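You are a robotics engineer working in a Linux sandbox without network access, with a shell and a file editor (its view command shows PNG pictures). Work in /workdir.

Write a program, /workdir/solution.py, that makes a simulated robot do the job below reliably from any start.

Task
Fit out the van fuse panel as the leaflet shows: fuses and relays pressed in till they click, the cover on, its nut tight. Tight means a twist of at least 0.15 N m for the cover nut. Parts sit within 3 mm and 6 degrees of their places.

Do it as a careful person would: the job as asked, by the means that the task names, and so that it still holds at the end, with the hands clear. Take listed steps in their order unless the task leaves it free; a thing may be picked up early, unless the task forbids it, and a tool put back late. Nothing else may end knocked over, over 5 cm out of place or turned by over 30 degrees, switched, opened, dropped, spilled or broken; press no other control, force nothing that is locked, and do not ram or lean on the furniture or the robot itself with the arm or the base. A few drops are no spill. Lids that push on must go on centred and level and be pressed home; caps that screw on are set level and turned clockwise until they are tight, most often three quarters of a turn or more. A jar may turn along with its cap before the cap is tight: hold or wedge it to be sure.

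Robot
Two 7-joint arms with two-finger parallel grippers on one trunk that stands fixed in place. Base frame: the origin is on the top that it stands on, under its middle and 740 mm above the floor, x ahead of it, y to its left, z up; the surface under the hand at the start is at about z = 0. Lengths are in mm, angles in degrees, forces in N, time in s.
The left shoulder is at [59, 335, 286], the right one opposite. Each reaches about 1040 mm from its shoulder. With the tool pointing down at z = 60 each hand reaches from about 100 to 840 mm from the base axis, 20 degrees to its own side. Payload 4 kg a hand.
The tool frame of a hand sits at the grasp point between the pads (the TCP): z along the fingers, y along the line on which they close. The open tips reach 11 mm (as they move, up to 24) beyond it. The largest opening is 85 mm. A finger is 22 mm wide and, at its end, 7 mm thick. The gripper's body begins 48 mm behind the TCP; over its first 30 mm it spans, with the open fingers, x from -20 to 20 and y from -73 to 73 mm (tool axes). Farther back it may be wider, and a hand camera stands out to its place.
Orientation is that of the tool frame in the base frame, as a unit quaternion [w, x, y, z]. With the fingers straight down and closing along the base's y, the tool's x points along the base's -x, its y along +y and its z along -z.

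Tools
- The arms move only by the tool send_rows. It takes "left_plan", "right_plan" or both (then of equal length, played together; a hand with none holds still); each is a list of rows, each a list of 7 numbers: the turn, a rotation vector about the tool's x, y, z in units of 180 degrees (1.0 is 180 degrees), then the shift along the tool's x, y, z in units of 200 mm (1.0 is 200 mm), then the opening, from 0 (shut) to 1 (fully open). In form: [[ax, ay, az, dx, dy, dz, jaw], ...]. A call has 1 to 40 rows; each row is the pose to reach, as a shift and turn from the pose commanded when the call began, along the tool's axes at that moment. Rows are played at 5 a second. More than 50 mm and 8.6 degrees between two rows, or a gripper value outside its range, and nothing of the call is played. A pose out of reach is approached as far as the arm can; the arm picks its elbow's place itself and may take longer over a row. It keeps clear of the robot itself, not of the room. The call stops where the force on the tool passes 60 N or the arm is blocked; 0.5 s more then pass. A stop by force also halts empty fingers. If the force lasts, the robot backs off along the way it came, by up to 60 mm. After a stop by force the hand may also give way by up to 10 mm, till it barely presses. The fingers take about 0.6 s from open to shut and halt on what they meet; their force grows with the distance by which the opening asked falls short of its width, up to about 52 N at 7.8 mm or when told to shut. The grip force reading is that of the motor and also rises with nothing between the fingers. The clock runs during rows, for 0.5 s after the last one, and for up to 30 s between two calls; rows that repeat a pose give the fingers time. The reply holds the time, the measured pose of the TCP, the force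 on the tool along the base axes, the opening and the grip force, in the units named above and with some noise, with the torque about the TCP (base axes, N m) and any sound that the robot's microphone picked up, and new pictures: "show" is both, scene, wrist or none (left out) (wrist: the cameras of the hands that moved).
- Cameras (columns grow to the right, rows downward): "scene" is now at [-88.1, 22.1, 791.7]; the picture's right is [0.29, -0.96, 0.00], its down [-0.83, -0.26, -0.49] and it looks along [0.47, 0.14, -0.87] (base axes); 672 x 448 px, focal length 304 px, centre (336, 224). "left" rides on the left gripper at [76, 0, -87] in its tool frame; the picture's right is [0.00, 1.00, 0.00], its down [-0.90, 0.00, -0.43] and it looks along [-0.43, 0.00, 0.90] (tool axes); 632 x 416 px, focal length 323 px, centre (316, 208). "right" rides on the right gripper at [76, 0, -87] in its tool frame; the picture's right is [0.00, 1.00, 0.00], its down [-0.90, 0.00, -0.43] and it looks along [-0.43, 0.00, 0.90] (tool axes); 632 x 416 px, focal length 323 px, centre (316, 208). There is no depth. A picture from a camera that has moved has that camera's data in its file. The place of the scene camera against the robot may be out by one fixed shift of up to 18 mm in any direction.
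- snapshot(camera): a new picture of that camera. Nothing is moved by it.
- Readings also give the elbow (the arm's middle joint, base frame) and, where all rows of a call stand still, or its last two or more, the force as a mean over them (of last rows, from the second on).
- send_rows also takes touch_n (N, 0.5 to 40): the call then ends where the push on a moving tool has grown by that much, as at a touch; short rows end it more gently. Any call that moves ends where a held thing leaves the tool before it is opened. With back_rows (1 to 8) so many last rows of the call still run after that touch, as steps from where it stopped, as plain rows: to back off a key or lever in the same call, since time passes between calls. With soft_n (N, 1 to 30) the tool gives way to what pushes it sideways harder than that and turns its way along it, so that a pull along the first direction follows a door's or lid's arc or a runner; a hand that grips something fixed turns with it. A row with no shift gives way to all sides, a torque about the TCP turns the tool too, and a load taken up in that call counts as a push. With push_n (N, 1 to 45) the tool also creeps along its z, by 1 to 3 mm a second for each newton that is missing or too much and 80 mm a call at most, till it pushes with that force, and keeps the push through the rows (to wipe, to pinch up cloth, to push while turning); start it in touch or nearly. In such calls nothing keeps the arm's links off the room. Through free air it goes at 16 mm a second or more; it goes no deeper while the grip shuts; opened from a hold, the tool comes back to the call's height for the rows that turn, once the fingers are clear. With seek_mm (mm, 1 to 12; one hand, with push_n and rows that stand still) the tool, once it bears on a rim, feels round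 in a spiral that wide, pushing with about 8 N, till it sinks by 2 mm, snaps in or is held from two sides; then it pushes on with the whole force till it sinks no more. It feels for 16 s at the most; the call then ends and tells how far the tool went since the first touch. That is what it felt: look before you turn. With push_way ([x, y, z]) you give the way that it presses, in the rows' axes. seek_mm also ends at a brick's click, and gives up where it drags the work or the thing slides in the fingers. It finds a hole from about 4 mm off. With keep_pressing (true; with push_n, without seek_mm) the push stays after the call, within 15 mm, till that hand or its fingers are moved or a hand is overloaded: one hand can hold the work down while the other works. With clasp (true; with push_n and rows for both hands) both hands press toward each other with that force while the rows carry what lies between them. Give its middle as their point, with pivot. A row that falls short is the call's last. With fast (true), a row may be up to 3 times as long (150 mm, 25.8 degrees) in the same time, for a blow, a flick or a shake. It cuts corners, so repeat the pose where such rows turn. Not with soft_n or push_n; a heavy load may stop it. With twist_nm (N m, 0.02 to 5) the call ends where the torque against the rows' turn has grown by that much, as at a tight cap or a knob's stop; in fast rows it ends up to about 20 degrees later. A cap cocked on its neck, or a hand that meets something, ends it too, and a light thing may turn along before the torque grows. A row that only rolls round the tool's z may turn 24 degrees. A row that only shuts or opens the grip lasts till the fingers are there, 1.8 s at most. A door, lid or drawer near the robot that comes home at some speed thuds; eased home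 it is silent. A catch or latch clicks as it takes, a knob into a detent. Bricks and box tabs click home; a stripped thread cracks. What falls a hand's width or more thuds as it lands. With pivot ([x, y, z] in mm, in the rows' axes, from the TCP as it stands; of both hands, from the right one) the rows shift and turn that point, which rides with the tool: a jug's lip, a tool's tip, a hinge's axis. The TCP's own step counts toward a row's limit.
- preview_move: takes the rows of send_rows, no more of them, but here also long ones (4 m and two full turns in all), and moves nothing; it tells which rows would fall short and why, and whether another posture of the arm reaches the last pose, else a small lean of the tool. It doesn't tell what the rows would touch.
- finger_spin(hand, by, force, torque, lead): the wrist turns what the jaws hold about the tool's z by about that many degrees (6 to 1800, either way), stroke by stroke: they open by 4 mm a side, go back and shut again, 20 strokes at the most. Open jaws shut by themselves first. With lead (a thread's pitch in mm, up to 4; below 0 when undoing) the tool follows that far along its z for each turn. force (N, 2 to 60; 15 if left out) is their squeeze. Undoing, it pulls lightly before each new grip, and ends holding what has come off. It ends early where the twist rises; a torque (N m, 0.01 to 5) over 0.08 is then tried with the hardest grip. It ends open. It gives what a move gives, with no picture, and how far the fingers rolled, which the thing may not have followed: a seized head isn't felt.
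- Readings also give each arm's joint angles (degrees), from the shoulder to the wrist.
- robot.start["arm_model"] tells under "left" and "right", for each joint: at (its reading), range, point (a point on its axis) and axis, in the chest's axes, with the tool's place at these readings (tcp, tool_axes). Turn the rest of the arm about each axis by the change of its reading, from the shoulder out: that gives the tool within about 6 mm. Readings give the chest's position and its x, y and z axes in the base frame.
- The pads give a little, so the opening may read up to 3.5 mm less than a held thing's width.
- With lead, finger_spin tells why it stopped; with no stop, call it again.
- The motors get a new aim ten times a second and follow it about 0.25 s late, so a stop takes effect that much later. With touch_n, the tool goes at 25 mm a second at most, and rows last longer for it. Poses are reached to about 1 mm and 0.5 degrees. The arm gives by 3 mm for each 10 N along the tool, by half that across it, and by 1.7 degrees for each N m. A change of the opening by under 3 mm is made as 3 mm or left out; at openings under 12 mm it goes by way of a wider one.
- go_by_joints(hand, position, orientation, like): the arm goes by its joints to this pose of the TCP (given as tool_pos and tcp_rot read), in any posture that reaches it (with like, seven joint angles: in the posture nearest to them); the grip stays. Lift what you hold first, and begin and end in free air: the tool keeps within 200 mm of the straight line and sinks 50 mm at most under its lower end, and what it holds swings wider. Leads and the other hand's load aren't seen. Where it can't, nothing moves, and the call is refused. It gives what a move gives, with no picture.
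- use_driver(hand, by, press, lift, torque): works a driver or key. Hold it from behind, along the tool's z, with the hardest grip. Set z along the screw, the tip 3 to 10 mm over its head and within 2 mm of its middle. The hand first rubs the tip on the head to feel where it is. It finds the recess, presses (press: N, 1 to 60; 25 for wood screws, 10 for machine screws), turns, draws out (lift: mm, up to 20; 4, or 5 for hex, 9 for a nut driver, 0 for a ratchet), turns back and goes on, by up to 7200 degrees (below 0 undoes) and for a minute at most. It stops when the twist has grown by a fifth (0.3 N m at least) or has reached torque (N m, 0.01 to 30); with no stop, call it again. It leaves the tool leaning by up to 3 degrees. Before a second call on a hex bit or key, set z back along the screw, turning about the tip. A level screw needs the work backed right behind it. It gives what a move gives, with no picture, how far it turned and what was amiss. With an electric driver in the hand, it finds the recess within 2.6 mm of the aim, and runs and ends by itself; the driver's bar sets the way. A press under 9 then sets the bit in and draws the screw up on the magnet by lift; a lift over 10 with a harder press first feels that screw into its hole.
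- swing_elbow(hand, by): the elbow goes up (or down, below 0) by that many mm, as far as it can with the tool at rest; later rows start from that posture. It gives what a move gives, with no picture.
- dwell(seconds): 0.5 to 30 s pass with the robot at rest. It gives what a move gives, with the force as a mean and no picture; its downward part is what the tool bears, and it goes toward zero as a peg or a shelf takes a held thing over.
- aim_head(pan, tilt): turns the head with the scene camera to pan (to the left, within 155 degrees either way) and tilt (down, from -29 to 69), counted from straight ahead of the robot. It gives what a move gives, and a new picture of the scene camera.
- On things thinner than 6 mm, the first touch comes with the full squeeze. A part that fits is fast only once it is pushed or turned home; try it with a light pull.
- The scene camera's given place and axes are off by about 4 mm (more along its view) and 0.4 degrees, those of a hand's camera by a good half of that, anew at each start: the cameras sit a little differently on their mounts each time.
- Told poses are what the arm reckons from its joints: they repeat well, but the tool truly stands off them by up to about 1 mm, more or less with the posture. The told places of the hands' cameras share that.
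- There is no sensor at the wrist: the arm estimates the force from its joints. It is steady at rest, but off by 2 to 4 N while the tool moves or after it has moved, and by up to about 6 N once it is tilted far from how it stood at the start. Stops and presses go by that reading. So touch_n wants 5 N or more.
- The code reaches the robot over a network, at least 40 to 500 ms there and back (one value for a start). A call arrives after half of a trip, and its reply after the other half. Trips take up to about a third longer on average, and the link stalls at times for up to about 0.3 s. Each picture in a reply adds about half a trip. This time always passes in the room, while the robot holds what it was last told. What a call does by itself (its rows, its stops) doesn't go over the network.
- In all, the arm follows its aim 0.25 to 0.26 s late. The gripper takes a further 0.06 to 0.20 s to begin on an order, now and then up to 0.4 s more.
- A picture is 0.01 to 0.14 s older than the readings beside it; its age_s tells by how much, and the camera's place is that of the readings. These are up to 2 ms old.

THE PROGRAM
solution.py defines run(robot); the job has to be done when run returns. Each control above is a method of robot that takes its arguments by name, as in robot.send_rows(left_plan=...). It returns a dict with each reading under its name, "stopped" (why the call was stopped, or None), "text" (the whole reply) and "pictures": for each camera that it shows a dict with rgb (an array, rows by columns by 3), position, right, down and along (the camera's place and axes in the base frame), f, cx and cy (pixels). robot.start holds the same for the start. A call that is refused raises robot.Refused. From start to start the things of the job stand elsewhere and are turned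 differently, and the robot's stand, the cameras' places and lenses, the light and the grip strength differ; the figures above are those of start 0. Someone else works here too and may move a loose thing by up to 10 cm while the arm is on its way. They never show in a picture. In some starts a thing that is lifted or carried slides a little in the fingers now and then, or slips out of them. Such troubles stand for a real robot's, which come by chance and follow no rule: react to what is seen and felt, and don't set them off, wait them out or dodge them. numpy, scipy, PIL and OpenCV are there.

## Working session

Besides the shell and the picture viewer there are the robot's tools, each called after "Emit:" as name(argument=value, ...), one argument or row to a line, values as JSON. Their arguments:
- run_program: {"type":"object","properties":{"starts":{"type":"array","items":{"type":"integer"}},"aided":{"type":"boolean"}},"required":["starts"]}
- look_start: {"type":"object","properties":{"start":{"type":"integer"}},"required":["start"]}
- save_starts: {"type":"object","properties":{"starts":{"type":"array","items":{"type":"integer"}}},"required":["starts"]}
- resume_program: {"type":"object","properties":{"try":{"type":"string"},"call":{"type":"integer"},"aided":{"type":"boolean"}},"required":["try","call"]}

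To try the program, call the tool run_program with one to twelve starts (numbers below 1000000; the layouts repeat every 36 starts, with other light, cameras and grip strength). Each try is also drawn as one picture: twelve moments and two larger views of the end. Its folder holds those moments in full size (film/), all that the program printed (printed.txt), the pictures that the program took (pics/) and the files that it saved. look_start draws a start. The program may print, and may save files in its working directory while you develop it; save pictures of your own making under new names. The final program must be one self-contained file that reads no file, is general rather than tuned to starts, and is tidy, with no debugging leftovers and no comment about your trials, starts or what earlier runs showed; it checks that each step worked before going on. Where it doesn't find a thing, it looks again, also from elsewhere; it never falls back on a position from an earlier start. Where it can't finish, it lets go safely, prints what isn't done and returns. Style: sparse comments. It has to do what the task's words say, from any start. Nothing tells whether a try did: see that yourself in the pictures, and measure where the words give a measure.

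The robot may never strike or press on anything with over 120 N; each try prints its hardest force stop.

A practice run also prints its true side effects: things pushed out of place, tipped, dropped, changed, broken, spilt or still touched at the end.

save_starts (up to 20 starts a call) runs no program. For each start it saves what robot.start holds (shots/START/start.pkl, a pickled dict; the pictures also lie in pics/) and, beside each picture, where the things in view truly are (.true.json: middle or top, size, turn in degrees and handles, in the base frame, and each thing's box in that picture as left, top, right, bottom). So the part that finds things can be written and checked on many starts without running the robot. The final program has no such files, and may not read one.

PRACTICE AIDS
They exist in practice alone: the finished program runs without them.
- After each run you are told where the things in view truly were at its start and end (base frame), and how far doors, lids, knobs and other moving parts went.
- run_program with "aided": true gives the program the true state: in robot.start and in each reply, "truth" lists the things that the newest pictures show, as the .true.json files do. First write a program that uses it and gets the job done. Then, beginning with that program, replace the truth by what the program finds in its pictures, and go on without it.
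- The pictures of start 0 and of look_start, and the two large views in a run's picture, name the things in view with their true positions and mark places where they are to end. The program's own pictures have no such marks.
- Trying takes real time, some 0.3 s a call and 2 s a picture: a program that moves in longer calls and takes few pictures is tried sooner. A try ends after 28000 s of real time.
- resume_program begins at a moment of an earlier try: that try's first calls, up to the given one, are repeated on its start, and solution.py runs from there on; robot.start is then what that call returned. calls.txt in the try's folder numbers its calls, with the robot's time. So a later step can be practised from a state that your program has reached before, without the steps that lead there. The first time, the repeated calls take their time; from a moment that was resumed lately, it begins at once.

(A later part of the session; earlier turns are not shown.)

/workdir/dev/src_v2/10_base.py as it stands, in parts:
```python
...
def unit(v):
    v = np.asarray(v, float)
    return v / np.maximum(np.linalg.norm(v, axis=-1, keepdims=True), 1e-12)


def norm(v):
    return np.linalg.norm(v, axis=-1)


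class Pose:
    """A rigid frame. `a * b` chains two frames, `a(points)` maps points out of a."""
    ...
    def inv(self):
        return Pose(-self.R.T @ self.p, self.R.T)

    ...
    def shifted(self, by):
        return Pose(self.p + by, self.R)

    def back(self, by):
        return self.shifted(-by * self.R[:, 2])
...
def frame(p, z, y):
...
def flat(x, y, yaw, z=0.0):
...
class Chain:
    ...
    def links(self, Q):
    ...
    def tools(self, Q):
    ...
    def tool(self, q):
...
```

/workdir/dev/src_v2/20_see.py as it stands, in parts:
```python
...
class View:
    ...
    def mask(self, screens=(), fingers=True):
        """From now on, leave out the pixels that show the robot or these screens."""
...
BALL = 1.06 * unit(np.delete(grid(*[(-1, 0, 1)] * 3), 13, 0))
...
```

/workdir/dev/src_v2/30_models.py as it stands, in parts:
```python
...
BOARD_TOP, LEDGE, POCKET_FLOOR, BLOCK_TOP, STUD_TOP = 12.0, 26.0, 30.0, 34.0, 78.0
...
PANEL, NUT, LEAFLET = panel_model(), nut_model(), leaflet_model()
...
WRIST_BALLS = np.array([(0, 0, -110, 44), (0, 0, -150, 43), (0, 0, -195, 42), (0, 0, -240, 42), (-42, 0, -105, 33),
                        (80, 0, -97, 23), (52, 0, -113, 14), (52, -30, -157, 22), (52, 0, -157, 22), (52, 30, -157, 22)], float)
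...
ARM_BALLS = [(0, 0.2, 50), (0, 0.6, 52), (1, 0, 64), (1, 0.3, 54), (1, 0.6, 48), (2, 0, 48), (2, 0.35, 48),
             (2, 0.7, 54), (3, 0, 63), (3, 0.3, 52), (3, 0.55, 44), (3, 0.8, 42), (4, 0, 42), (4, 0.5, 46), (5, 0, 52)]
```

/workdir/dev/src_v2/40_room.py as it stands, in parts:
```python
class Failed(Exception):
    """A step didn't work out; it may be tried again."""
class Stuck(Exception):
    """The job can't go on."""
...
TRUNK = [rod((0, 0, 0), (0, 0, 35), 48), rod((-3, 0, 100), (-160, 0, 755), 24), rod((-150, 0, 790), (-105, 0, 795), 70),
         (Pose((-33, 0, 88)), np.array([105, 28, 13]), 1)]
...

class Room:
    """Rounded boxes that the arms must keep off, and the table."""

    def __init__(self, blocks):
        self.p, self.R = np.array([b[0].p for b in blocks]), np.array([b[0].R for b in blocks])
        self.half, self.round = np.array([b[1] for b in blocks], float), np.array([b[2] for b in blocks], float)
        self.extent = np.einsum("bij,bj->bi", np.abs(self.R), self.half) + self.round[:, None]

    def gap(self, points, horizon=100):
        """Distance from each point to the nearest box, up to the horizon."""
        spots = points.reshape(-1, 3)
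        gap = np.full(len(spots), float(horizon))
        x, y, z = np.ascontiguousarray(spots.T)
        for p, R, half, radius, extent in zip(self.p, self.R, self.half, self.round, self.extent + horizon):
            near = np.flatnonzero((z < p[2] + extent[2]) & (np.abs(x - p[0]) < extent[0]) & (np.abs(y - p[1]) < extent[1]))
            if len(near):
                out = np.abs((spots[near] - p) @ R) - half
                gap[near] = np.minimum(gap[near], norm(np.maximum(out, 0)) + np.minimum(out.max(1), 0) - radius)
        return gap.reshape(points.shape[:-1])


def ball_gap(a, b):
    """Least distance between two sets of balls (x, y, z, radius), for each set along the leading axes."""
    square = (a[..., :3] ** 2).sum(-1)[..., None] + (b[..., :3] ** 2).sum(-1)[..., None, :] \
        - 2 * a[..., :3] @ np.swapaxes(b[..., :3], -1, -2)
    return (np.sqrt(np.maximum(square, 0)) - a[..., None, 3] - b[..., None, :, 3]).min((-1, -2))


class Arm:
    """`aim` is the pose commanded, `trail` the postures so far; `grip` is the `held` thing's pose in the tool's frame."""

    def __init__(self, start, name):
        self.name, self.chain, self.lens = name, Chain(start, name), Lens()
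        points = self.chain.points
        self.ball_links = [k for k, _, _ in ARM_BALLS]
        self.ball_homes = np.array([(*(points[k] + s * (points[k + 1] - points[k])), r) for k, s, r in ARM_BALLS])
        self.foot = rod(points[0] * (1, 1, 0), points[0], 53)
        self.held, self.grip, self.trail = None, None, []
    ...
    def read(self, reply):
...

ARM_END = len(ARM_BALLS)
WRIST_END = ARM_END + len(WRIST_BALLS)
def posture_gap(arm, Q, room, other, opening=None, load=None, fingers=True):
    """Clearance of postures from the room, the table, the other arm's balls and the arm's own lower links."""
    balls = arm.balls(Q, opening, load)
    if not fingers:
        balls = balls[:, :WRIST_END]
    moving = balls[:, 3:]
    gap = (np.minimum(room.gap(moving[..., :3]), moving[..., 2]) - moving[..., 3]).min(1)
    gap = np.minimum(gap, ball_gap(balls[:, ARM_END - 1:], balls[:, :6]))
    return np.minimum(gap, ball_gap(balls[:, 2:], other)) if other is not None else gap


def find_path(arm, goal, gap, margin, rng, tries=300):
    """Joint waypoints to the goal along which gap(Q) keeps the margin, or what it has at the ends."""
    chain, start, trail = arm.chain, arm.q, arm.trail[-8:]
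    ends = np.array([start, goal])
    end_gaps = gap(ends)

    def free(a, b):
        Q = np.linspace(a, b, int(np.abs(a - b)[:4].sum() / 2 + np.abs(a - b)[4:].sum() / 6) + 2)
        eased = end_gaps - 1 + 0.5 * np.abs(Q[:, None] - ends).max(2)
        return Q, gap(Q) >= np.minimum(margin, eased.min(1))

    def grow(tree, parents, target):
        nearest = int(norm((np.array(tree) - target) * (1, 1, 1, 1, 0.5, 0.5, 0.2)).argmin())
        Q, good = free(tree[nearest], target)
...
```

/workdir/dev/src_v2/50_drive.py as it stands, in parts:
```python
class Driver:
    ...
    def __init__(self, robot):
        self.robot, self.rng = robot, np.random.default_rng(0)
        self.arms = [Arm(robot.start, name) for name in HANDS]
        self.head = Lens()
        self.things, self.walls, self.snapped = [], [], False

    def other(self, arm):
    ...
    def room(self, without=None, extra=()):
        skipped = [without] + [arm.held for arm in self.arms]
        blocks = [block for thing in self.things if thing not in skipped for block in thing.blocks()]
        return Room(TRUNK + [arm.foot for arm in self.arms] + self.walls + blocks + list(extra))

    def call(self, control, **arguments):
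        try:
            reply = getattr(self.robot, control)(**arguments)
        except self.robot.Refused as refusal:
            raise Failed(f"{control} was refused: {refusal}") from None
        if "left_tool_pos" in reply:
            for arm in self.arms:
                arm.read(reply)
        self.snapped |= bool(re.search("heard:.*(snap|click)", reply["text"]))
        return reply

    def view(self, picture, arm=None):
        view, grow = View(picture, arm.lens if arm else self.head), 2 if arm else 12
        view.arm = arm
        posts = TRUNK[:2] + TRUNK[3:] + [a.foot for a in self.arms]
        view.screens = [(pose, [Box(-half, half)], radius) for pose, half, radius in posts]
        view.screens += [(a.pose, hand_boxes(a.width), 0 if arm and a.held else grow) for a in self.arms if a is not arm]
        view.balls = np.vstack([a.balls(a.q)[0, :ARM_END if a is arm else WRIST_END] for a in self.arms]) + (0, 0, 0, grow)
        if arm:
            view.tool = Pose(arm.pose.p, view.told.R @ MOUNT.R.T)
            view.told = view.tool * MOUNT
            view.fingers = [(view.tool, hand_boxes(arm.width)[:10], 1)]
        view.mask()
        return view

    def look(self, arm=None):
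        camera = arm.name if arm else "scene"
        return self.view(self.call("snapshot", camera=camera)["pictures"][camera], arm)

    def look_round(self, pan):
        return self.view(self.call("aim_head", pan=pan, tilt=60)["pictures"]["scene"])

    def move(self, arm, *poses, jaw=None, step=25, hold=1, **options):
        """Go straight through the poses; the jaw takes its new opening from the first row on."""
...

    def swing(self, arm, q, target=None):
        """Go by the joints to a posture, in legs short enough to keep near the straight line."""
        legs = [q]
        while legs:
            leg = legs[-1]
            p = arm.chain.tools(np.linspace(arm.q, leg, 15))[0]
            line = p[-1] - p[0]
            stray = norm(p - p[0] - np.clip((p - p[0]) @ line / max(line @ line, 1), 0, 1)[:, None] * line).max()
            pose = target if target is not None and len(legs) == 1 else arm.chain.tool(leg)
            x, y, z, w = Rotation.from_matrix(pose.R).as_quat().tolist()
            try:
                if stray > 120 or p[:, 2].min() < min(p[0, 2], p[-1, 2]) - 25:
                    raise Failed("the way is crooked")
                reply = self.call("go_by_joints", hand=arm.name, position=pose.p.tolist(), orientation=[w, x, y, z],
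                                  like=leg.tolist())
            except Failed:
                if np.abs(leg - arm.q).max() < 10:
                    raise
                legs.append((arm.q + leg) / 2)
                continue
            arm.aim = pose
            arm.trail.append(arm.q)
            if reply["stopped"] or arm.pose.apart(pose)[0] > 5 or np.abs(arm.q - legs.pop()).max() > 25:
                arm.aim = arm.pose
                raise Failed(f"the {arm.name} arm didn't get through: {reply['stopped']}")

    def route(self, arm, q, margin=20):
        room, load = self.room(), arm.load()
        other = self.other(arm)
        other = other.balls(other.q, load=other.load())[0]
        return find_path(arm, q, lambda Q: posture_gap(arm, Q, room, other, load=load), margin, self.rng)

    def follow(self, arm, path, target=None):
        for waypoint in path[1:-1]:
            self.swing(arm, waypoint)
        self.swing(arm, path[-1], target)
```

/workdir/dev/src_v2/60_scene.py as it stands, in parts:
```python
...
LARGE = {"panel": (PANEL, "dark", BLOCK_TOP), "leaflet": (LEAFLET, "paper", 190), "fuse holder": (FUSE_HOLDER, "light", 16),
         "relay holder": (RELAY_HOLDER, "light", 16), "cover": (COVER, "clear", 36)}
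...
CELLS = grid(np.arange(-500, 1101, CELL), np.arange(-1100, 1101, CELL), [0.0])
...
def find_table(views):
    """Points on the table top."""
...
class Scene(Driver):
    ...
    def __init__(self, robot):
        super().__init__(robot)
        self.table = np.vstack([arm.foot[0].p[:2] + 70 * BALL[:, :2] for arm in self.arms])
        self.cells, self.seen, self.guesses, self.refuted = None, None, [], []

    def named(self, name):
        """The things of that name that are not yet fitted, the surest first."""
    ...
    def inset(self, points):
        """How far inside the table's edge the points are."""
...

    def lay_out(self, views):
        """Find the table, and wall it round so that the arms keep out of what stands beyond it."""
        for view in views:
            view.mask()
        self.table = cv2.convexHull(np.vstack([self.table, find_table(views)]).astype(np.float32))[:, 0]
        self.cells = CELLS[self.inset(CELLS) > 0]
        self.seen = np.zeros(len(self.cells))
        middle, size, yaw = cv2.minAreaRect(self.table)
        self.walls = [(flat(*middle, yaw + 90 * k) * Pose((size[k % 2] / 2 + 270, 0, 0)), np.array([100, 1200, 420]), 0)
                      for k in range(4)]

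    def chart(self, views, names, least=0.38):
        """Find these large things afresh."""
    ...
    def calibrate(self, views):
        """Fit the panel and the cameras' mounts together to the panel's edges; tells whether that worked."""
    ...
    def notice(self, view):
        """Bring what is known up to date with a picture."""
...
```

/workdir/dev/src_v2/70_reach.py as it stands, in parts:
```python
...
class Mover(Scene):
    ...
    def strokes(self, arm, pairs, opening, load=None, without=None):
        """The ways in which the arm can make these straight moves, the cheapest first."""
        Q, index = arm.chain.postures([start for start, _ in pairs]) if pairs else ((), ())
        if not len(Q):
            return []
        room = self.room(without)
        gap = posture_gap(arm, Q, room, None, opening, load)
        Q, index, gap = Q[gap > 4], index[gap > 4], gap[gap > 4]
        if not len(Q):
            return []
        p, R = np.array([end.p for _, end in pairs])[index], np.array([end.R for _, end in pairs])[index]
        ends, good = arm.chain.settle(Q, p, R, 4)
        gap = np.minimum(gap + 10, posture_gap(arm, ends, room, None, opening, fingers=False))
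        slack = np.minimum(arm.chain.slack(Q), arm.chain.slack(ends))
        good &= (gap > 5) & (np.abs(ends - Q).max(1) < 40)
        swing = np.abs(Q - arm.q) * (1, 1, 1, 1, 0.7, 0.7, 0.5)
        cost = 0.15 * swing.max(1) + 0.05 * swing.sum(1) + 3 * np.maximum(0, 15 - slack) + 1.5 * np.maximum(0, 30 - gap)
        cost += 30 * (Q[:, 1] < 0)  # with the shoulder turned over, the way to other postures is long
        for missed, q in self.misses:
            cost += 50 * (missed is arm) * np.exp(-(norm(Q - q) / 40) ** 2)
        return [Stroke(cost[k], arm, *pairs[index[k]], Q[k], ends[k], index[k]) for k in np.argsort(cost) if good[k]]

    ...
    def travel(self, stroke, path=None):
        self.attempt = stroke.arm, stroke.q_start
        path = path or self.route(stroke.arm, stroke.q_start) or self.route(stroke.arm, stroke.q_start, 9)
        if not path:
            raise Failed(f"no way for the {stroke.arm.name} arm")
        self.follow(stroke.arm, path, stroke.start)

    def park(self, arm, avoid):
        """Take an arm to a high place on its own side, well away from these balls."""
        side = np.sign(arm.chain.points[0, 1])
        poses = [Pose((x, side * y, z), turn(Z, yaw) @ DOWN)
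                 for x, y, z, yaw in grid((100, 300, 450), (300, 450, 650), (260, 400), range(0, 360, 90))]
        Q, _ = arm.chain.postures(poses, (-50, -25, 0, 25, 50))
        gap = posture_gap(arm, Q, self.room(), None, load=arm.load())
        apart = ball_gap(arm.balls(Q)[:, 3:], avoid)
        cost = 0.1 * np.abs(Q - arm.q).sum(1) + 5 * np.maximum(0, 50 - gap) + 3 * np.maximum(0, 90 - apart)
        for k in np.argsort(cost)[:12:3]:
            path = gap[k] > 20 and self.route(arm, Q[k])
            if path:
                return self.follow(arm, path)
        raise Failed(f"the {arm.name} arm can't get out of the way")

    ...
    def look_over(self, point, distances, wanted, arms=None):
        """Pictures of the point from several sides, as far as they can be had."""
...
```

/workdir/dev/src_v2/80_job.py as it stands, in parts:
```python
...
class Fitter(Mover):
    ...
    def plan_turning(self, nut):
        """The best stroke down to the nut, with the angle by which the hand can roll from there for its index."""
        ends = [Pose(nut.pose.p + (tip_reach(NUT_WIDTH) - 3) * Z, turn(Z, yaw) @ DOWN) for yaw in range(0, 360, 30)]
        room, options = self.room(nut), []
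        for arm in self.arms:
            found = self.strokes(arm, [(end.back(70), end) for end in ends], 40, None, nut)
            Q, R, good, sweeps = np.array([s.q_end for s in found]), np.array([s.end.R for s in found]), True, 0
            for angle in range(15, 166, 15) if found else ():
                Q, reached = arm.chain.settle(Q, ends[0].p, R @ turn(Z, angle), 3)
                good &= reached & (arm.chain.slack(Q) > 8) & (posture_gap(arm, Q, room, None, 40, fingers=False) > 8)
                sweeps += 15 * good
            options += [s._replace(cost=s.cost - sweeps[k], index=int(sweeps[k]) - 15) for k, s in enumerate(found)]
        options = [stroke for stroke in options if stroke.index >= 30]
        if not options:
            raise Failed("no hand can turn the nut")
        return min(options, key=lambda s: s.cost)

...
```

```bash
cd /workdir/dev/src && python3 - <<'E'
import re
def sub(f,a,b,n=1):
    s=open(f).read(); assert s.count(a)>=1,(f,a); assert n!=1 or s.count(a)==1,(f,a,s.count(a)); open(f,'w').write(s.replace(a,b))
f='40_room.py'
sub(f,'''class Room:
    """Rounded boxes that the arms must keep off, and the table."""

    def __init__(self, blocks):
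        self.p, self.R''','''class Room:
    """Rounded boxes that the arms must keep off, and the table; `back` is a frame on its back edge, y pointing out."""

    def __init__(self, blocks, back=None, feet=None):
        self.back, self.feet = back, feet
        self.p, self.R''')
sub(f,'''        return gap.reshape(points.shape[:-1])

''','''        return gap.reshape(points.shape[:-1])

    def clearance(self, balls):
        """For each posture's balls, their distance from the boxes, the table and the arm's own lower links."""
        moving = balls[:, 3:]
        gap = (np.minimum(self.gap(moving[..., :3]), moving[..., 2]) - moving[..., 3]).min(1)
        return np.minimum(gap, ball_gap(balls[:, ARM_END - 1:], balls[:, :6]))

    def leeway(self, balls):
        """How far each ball keeps from the strip along the back edge, into which plants or the like may hang."""
        if self.back is None:
            return np.full(balls.shape[:-1], -1.0)
        reach = norm(balls[..., None, :2] - self.feet).min(-1)
        strip = np.clip(np.minimum(1.3 * reach - 50, balls[..., 2]), 25, 175)
        return -self.back.inv(balls[..., :3])[..., 1] - balls[..., 3] - strip

''')
sub(f,'''    """`aim` is the pose commanded, `trail` the postures so far; `grip` is the `held` thing's pose in the tool's frame."""''','''    """`aim` is the pose commanded, `trail` the waypoints so far; `grip` is the `held` thing's pose in the tool's frame."""''')
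s=open(f).read()
a=s.index('ARM_END = len(ARM_BALLS)'); b=s.index('def find_path')
s=s[:a]+s[b:]
open(f,'w').write(s)
sub(f,'''def find_path(arm, goal, gap, margin, rng, tries=300):
    """Joint waypoints to the goal along which gap(Q) keeps the margin, or what it has at the ends."""
    chain, start, trail = arm.chain, arm.q, arm.trail[-8:]
    ends = np.array([start, goal])
    end_gaps = gap(ends)
''','''def find_path(arm, goal, gaps, rng, tries=300):
    """Joint waypoints to the goal along which none of the gaps(Q) is below zero, or below what it is at the ends."""
    chain, start, trail = arm.chain, arm.q, arm.trail[-8:]
    ends = np.array([start, goal])
    end_gaps = gaps(ends)
''')
sub(f,'''        eased = end_gaps - 1 + 0.5 * np.abs(Q[:, None] - ends).max(2)
        return Q, gap(Q) >= np.minimum(margin, eased.min(1))
''','''        eased = end_gaps - 1 + 0.5 * np.abs(Q[:, None] - ends).max(2, keepdims=True)
        return Q, (gaps(Q) >= np.minimum(0, eased.min(1))).all(1)
''')
sub('30_models.py','''(4, 0, 42), (4, 0.5, 46), (5, 0, 52)]
''','''(4, 0, 42), (4, 0.5, 46), (5, 0, 52)]
ARM_END = len(ARM_BALLS)
WRIST_END = ARM_END + len(WRIST_BALLS)
''')
f='50_drive.py'
sub(f,'''        self.things, self.walls, self.snapped = [], [], False
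''','''        self.things, self.walls, self.bumps, self.back, self.snapped = [], [], [], None, False
''')
sub(f,'''        return Room(TRUNK + [arm.foot for arm in self.arms] + self.walls + blocks + list(extra))
''','''        feet = [arm.foot for arm in self.arms]
        return Room(TRUNK + feet + self.walls + self.bumps + blocks + list(extra), self.back, [foot[0].p[:2] for foot in feet])
''')
s=open(f).read()
a=s.index('    def swing(self')
s=s[:a]+'''    def swing(self, arm, q, target=None):
        """Go by the joints to a posture, in legs that keep near the straight line; tells whether nothing was in the way."""
        legs = [q]
        while legs:
            leg = legs[-1]
            p = arm.chain.tools(np.linspace(arm.q, leg, 15))[0]
            line = p[-1] - p[0]
            stray = norm(p - p[0] - np.clip((p - p[0]) @ line / max(line @ line, 1), 0, 1)[:, None] * line).max()
            pose = target if target is not None and len(legs) == 1 else arm.chain.tool(leg)
            x, y, z, w = Rotation.from_matrix(pose.R).as_quat().tolist()
            try:
                if stray > 120 or p[:, 2].min() < min(p[0, 2], p[-1, 2]) - 25:
                    raise Failed("the way is crooked")
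                reply = self.call("go_by_joints", hand=arm.name, position=pose.p.tolist(), orientation=[w, x, y, z],
                                  like=leg.tolist())
            except Failed:
                if np.abs(leg - arm.q).max() < 10:
                    raise
                legs.append((arm.q + leg) / 2)
                continue
            arm.aim = arm.pose if reply["stopped"] or arm.pose.apart(pose)[0] > 5 else pose
            if "left the tool" in (reply["stopped"] or ""):
                raise Failed(f"something fell from the {arm.name} hand")
            if arm.aim is not pose or "leant" in reply["text"]:
                return False
            if norm(np.diff(arm.balls([arm.q, legs.pop()]), axis=0)).max() > 50:
                raise Failed(f"the {arm.name} arm took another posture")
        return True

    def route(self, arm, q, margin=20, wary=True):
        room, load, other = self.room(), arm.load(), self.other(arm)
        other = other.balls(other.q, load=other.load())[0]

        def gaps(Q):
            balls = arm.balls(Q, load=load)
            gap = np.minimum(room.clearance(balls), ball_gap(balls[:, 2:], other)) - margin
            return np.column_stack([gap, room.leeway(balls).min(1)] if wary else [gap])

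        return find_path(arm, q, gaps, self.rng)

    def follow(self, arm, path, target=None):
        """Go along the waypoints, step by step where something may hang in the way; after a bump, back off and note it."""
        room, stops = self.room(), [arm.q]
        for a, b in itertools.pairwise(path):
            Q = np.linspace(a, b, int(3 * np.abs(a - b).sum()) + 2)
            balls = arm.balls(Q)
            steps = np.cumsum((norm(np.diff(balls, axis=0)) * (room.leeway(balls[1:]) < 0)).max(1)) // 9
            stops += [*Q[1:-1][np.diff(steps) > 0], b]
        arm.trail += path[:-1]
        for k in range(1, len(stops)):
            if not self.swing(arm, stops[k], target if k == len(stops) - 1 else None):
                before, touching = arm.balls([stops[k - 1], arm.q + 0.1 * (stops[k] - stops[k - 1])])
                moved = touching - before
                for ball, way in zip(*(a[(room.leeway(touching) < 0) & (norm(moved) > 1)] for a in (touching, moved))):
                    self.bumps.append((Pose(ball[:3] + ball[3] * unit(way[:3])), np.zeros(3), 10))
                for q in stops[:k][:-5:-1]:
                    self.swing(arm, q)
                raise Failed(f"something is in the {arm.name} arm's way")
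'''
open(f,'w').write(s)
f='60_scene.py'
sub(f,'''    def lay_out(self, views):
        """Find the table, and wall it round so that the arms keep out of what stands beyond it."""
        for view in views:
            view.mask()
        self.table = cv2.convexHull(np.vstack([self.table, find_table(views)]).astype(np.float32))[:, 0]
        self.cells = CELLS[self.inset(CELLS) > 0]
        self.seen = np.zeros(len(self.cells))
        middle, size, yaw = cv2.minAreaRect(self.table)
        self.walls = [(flat(*middle, yaw + 90 * k) * Pose((size[k % 2] / 2 + 270, 0, 0)), np.array([100, 1200, 420]), 0)
                      for k in range(4)]
''','''    def lay_out(self, views, known=()):
        """Find the table, which also takes in the arms' feet and the known points."""
        for view in views:
            view.mask()
        feet = [arm.foot[0].p[:2] + 70 * BALL[:, :2] for arm in self.arms]
        self.table = cv2.convexHull(np.vstack([*feet, *known, find_table(views)]).astype(np.float32))[:, 0]
        self.cells = CELLS[self.inset(CELLS) > 0]
        self.seen = np.zeros(len(self.cells))

    def fence(self):
        """Mark the table's edge behind the panel and wall the other sides, to keep the arms out of what is beyond."""
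        panel = self.panel.pose
        corners = panel.inv(np.pad(self.table, ((0, 0), (0, 1))))
        self.back = panel * Pose(corners[:, 1].max() * Y)
        self.walls = [(panel * Pose(((corners @ way).max() + 270) * way), (1200, 1200, 420) - 1100 * np.abs(way), 0)
                      for way in (X, -X, -Y)]
''')
sub(f,'''        self.table = np.vstack([arm.foot[0].p[:2] + 70 * BALL[:, :2] for arm in self.arms])
        self.cells, self.seen, self.guesses, self.refuted = None, None, [], []
''','''        self.table, self.cells, self.seen, self.guesses, self.refuted = None, None, None, [], []
''')
f='70_reach.py'
sub(f,'''        gap = posture_gap(arm, Q, room, None, opening, load)
        Q, index, gap = Q[gap > 4], index[gap > 4], gap[gap > 4]
''','''        balls = arm.balls(Q, opening, load)
        gap, leeway = room.clearance(balls), room.leeway(balls).min(1)
        Q, index, gap, leeway = (a[gap > 4] for a in (Q, index, gap, leeway))
''')
sub(f,'''        gap = np.minimum(gap + 10, posture_gap(arm, ends, room, None, opening, fingers=False))
''','''        balls = arm.balls(ends)[:, :WRIST_END]
        gap, leeway = np.minimum(gap + 10, room.clearance(balls)), np.minimum(leeway, room.leeway(balls).min(1))
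''')
sub(f,'''        cost += 30 * (Q[:, 1] < 0)  # with the shoulder turned over, the way to other postures is long
''','''        cost += 30 * (Q[:, 1] < 0)  # with the shoulder turned over, the way to other postures is long
        cost += 3 * np.maximum(0, 14 - np.minimum(np.abs(Q[:, 5]), np.abs(ends[:, 5])))  # a straight wrist is singular
        cost += (leeway < 0) * (30 - leeway)
''')
sub(f,'''        path = path or self.route(stroke.arm, stroke.q_start) or self.route(stroke.arm, stroke.q_start, 9)
''','''        for margin, wary in ((20, True), (9, True), (9, False)):
            path = path or self.route(stroke.arm, stroke.q_start, margin, wary)
''')
sub(f,'''        gap = posture_gap(arm, Q, self.room(), None, load=arm.load())
        apart = ball_gap(arm.balls(Q)[:, 3:], avoid)
        cost = 0.1 * np.abs(Q - arm.q).sum(1) + 5 * np.maximum(0, 50 - gap) + 3 * np.maximum(0, 90 - apart)
        for k in np.argsort(cost)[:12:3]:
            path = gap[k] > 20 and self.route(arm, Q[k])
''','''        room, balls = self.room(), arm.balls(Q, load=arm.load())
        gap, leeway, apart = room.clearance(balls), room.leeway(balls).min(1), ball_gap(balls[:, 3:], avoid)
        cost = 0.1 * np.abs(Q - arm.q).sum(1) + np.maximum(0, (50, 10, 90) - np.c_[gap, leeway, apart]) @ (5, 3, 3)
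        for wary, k in itertools.product((True, False), np.argsort(cost)[:12:3]):
            path = gap[k] > 20 and self.route(arm, Q[k], wary=wary)
''')
sub(f,'''        for arm in self.arms:
            self.move(arm, arm.aim.shifted(120 * Z))
        views += [self.look(arm) for arm in (None, *self.arms)]
        for pans in ((), (0,), (-45, 45)):
            views += [self.look_round(pan) for pan in pans]
            self.lay_out(views)
            self.chart(views, LARGE)
            if not self.named("panel") or not (self.named("leaflet") or len(pans) > 1):
                continue
            for arm in self.arms:
                views += self.look_over(self.panel.pose(BLOCK_TOP * Z), (270, 220, 220), self.panel.pose(PANEL.corners), [arm])
            if self.calibrate(views):
                self.chart(views, list(LARGE)[1:])
                for view in views[3:]:
                    self.notice(view)
                return
        raise Stuck("the panel isn't found")

    def scan(self):
        """Take the arms aside and look over the whole table with the head."""
        for arm in self.arms:
            with contextlib.suppress(Failed):
                self.park(arm, np.array([(250, 0, 200, 250)]))
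        views = [self.look_round(pan) for pan in (-60, 60, 0)]
        self.lay_out(views)
''','''        for attempt in range(4):
            if attempt > 1:
                self.stand_aside()
            views += [self.look_round(pan) for pan in (-50, 50, 0) if attempt]
            self.lay_out(views)
            self.chart(views, LARGE)
            if not self.named("panel") or not (self.named("leaflet") or attempt):
                continue
            self.fence()
            for arm in self.arms:
                self.withdraw(arm)
            for arm in self.arms:
                views += self.look_over(self.panel.pose(BLOCK_TOP * Z), (270, 220, 220), self.panel.pose(PANEL.corners), [arm])
            views.append(self.look())
            if self.calibrate(views):
                self.lay_out(views)
                self.fence()
                self.chart(views, list(LARGE)[1:])
                for view in views:
                    self.notice(view)
                return
        raise Stuck("the panel isn't found")

    def withdraw(self, arm):
        """Bring an arm that stands deep in the strip along the back edge out of it."""
        for _ in range(12):
            if self.room().leeway(arm.balls(arm.q)).min() < -70:
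                with contextlib.suppress(Failed):
                    self.park(arm, self.other(arm).balls(self.other(arm).q)[0])

    def stand_aside(self):
        for arm in self.arms:
            with contextlib.suppress(Failed):
                self.park(arm, np.array([(250, 0, 200, 250)]))

    def scan(self):
        """Take the arms aside and look over the whole table with the head."""
        self.stand_aside()
        views = [self.look_round(pan) for pan in (-60, 60, 0)]
        self.lay_out(views, [self.table])
''')
f='80_job.py'
sub(f,'''(posture_gap(arm, Q, room, None, 40, fingers=False) > 8)''','''(room.clearance(arm.balls(Q)[:, :WRIST_END]) > 8)''')
E
grep -n "posture_gap" *.py ../exp/common.py ../exp/d1*.py; grep -n "left the tool" /workdir/runs/021_start22/printed.txt | head -3 | cut -c1-330
```

```text
../exp/common.py:21:    good=posture_gap(arm,Q,room,ob,opening,fingers=fingers)>12
../exp/common.py:24:        cur,ok=arm.chain.settle(cur,p.p,p.R); good&=ok&(posture_gap(arm,cur,room,ob,opening,fingers=False)>8); slack=np.minimum(slack,arm.chain.slack(cur))
90:[65 154s]    . go_by_joints left {} p [376.1  43.4 142.5] F [-1.4 -1.   0.3] w 0.0 | heard: thud | stops so far: 1 | stopped (left hand): the held thing left the tool; the commanded pose is now the measured one
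91:the left arm didn't get through: stopped (left hand): the held thing left the tool; the commanded pose is now the measured one; trying again
338:[240 572s]    . go_by_joints left {} p [ 228.5 -290.4  137.4] F [-2.4 -1.8  0.9] w 0.0 | stops so far: 6 | stopped (left hand): the held thing left the tool; the commanded pose is now the measured one
```

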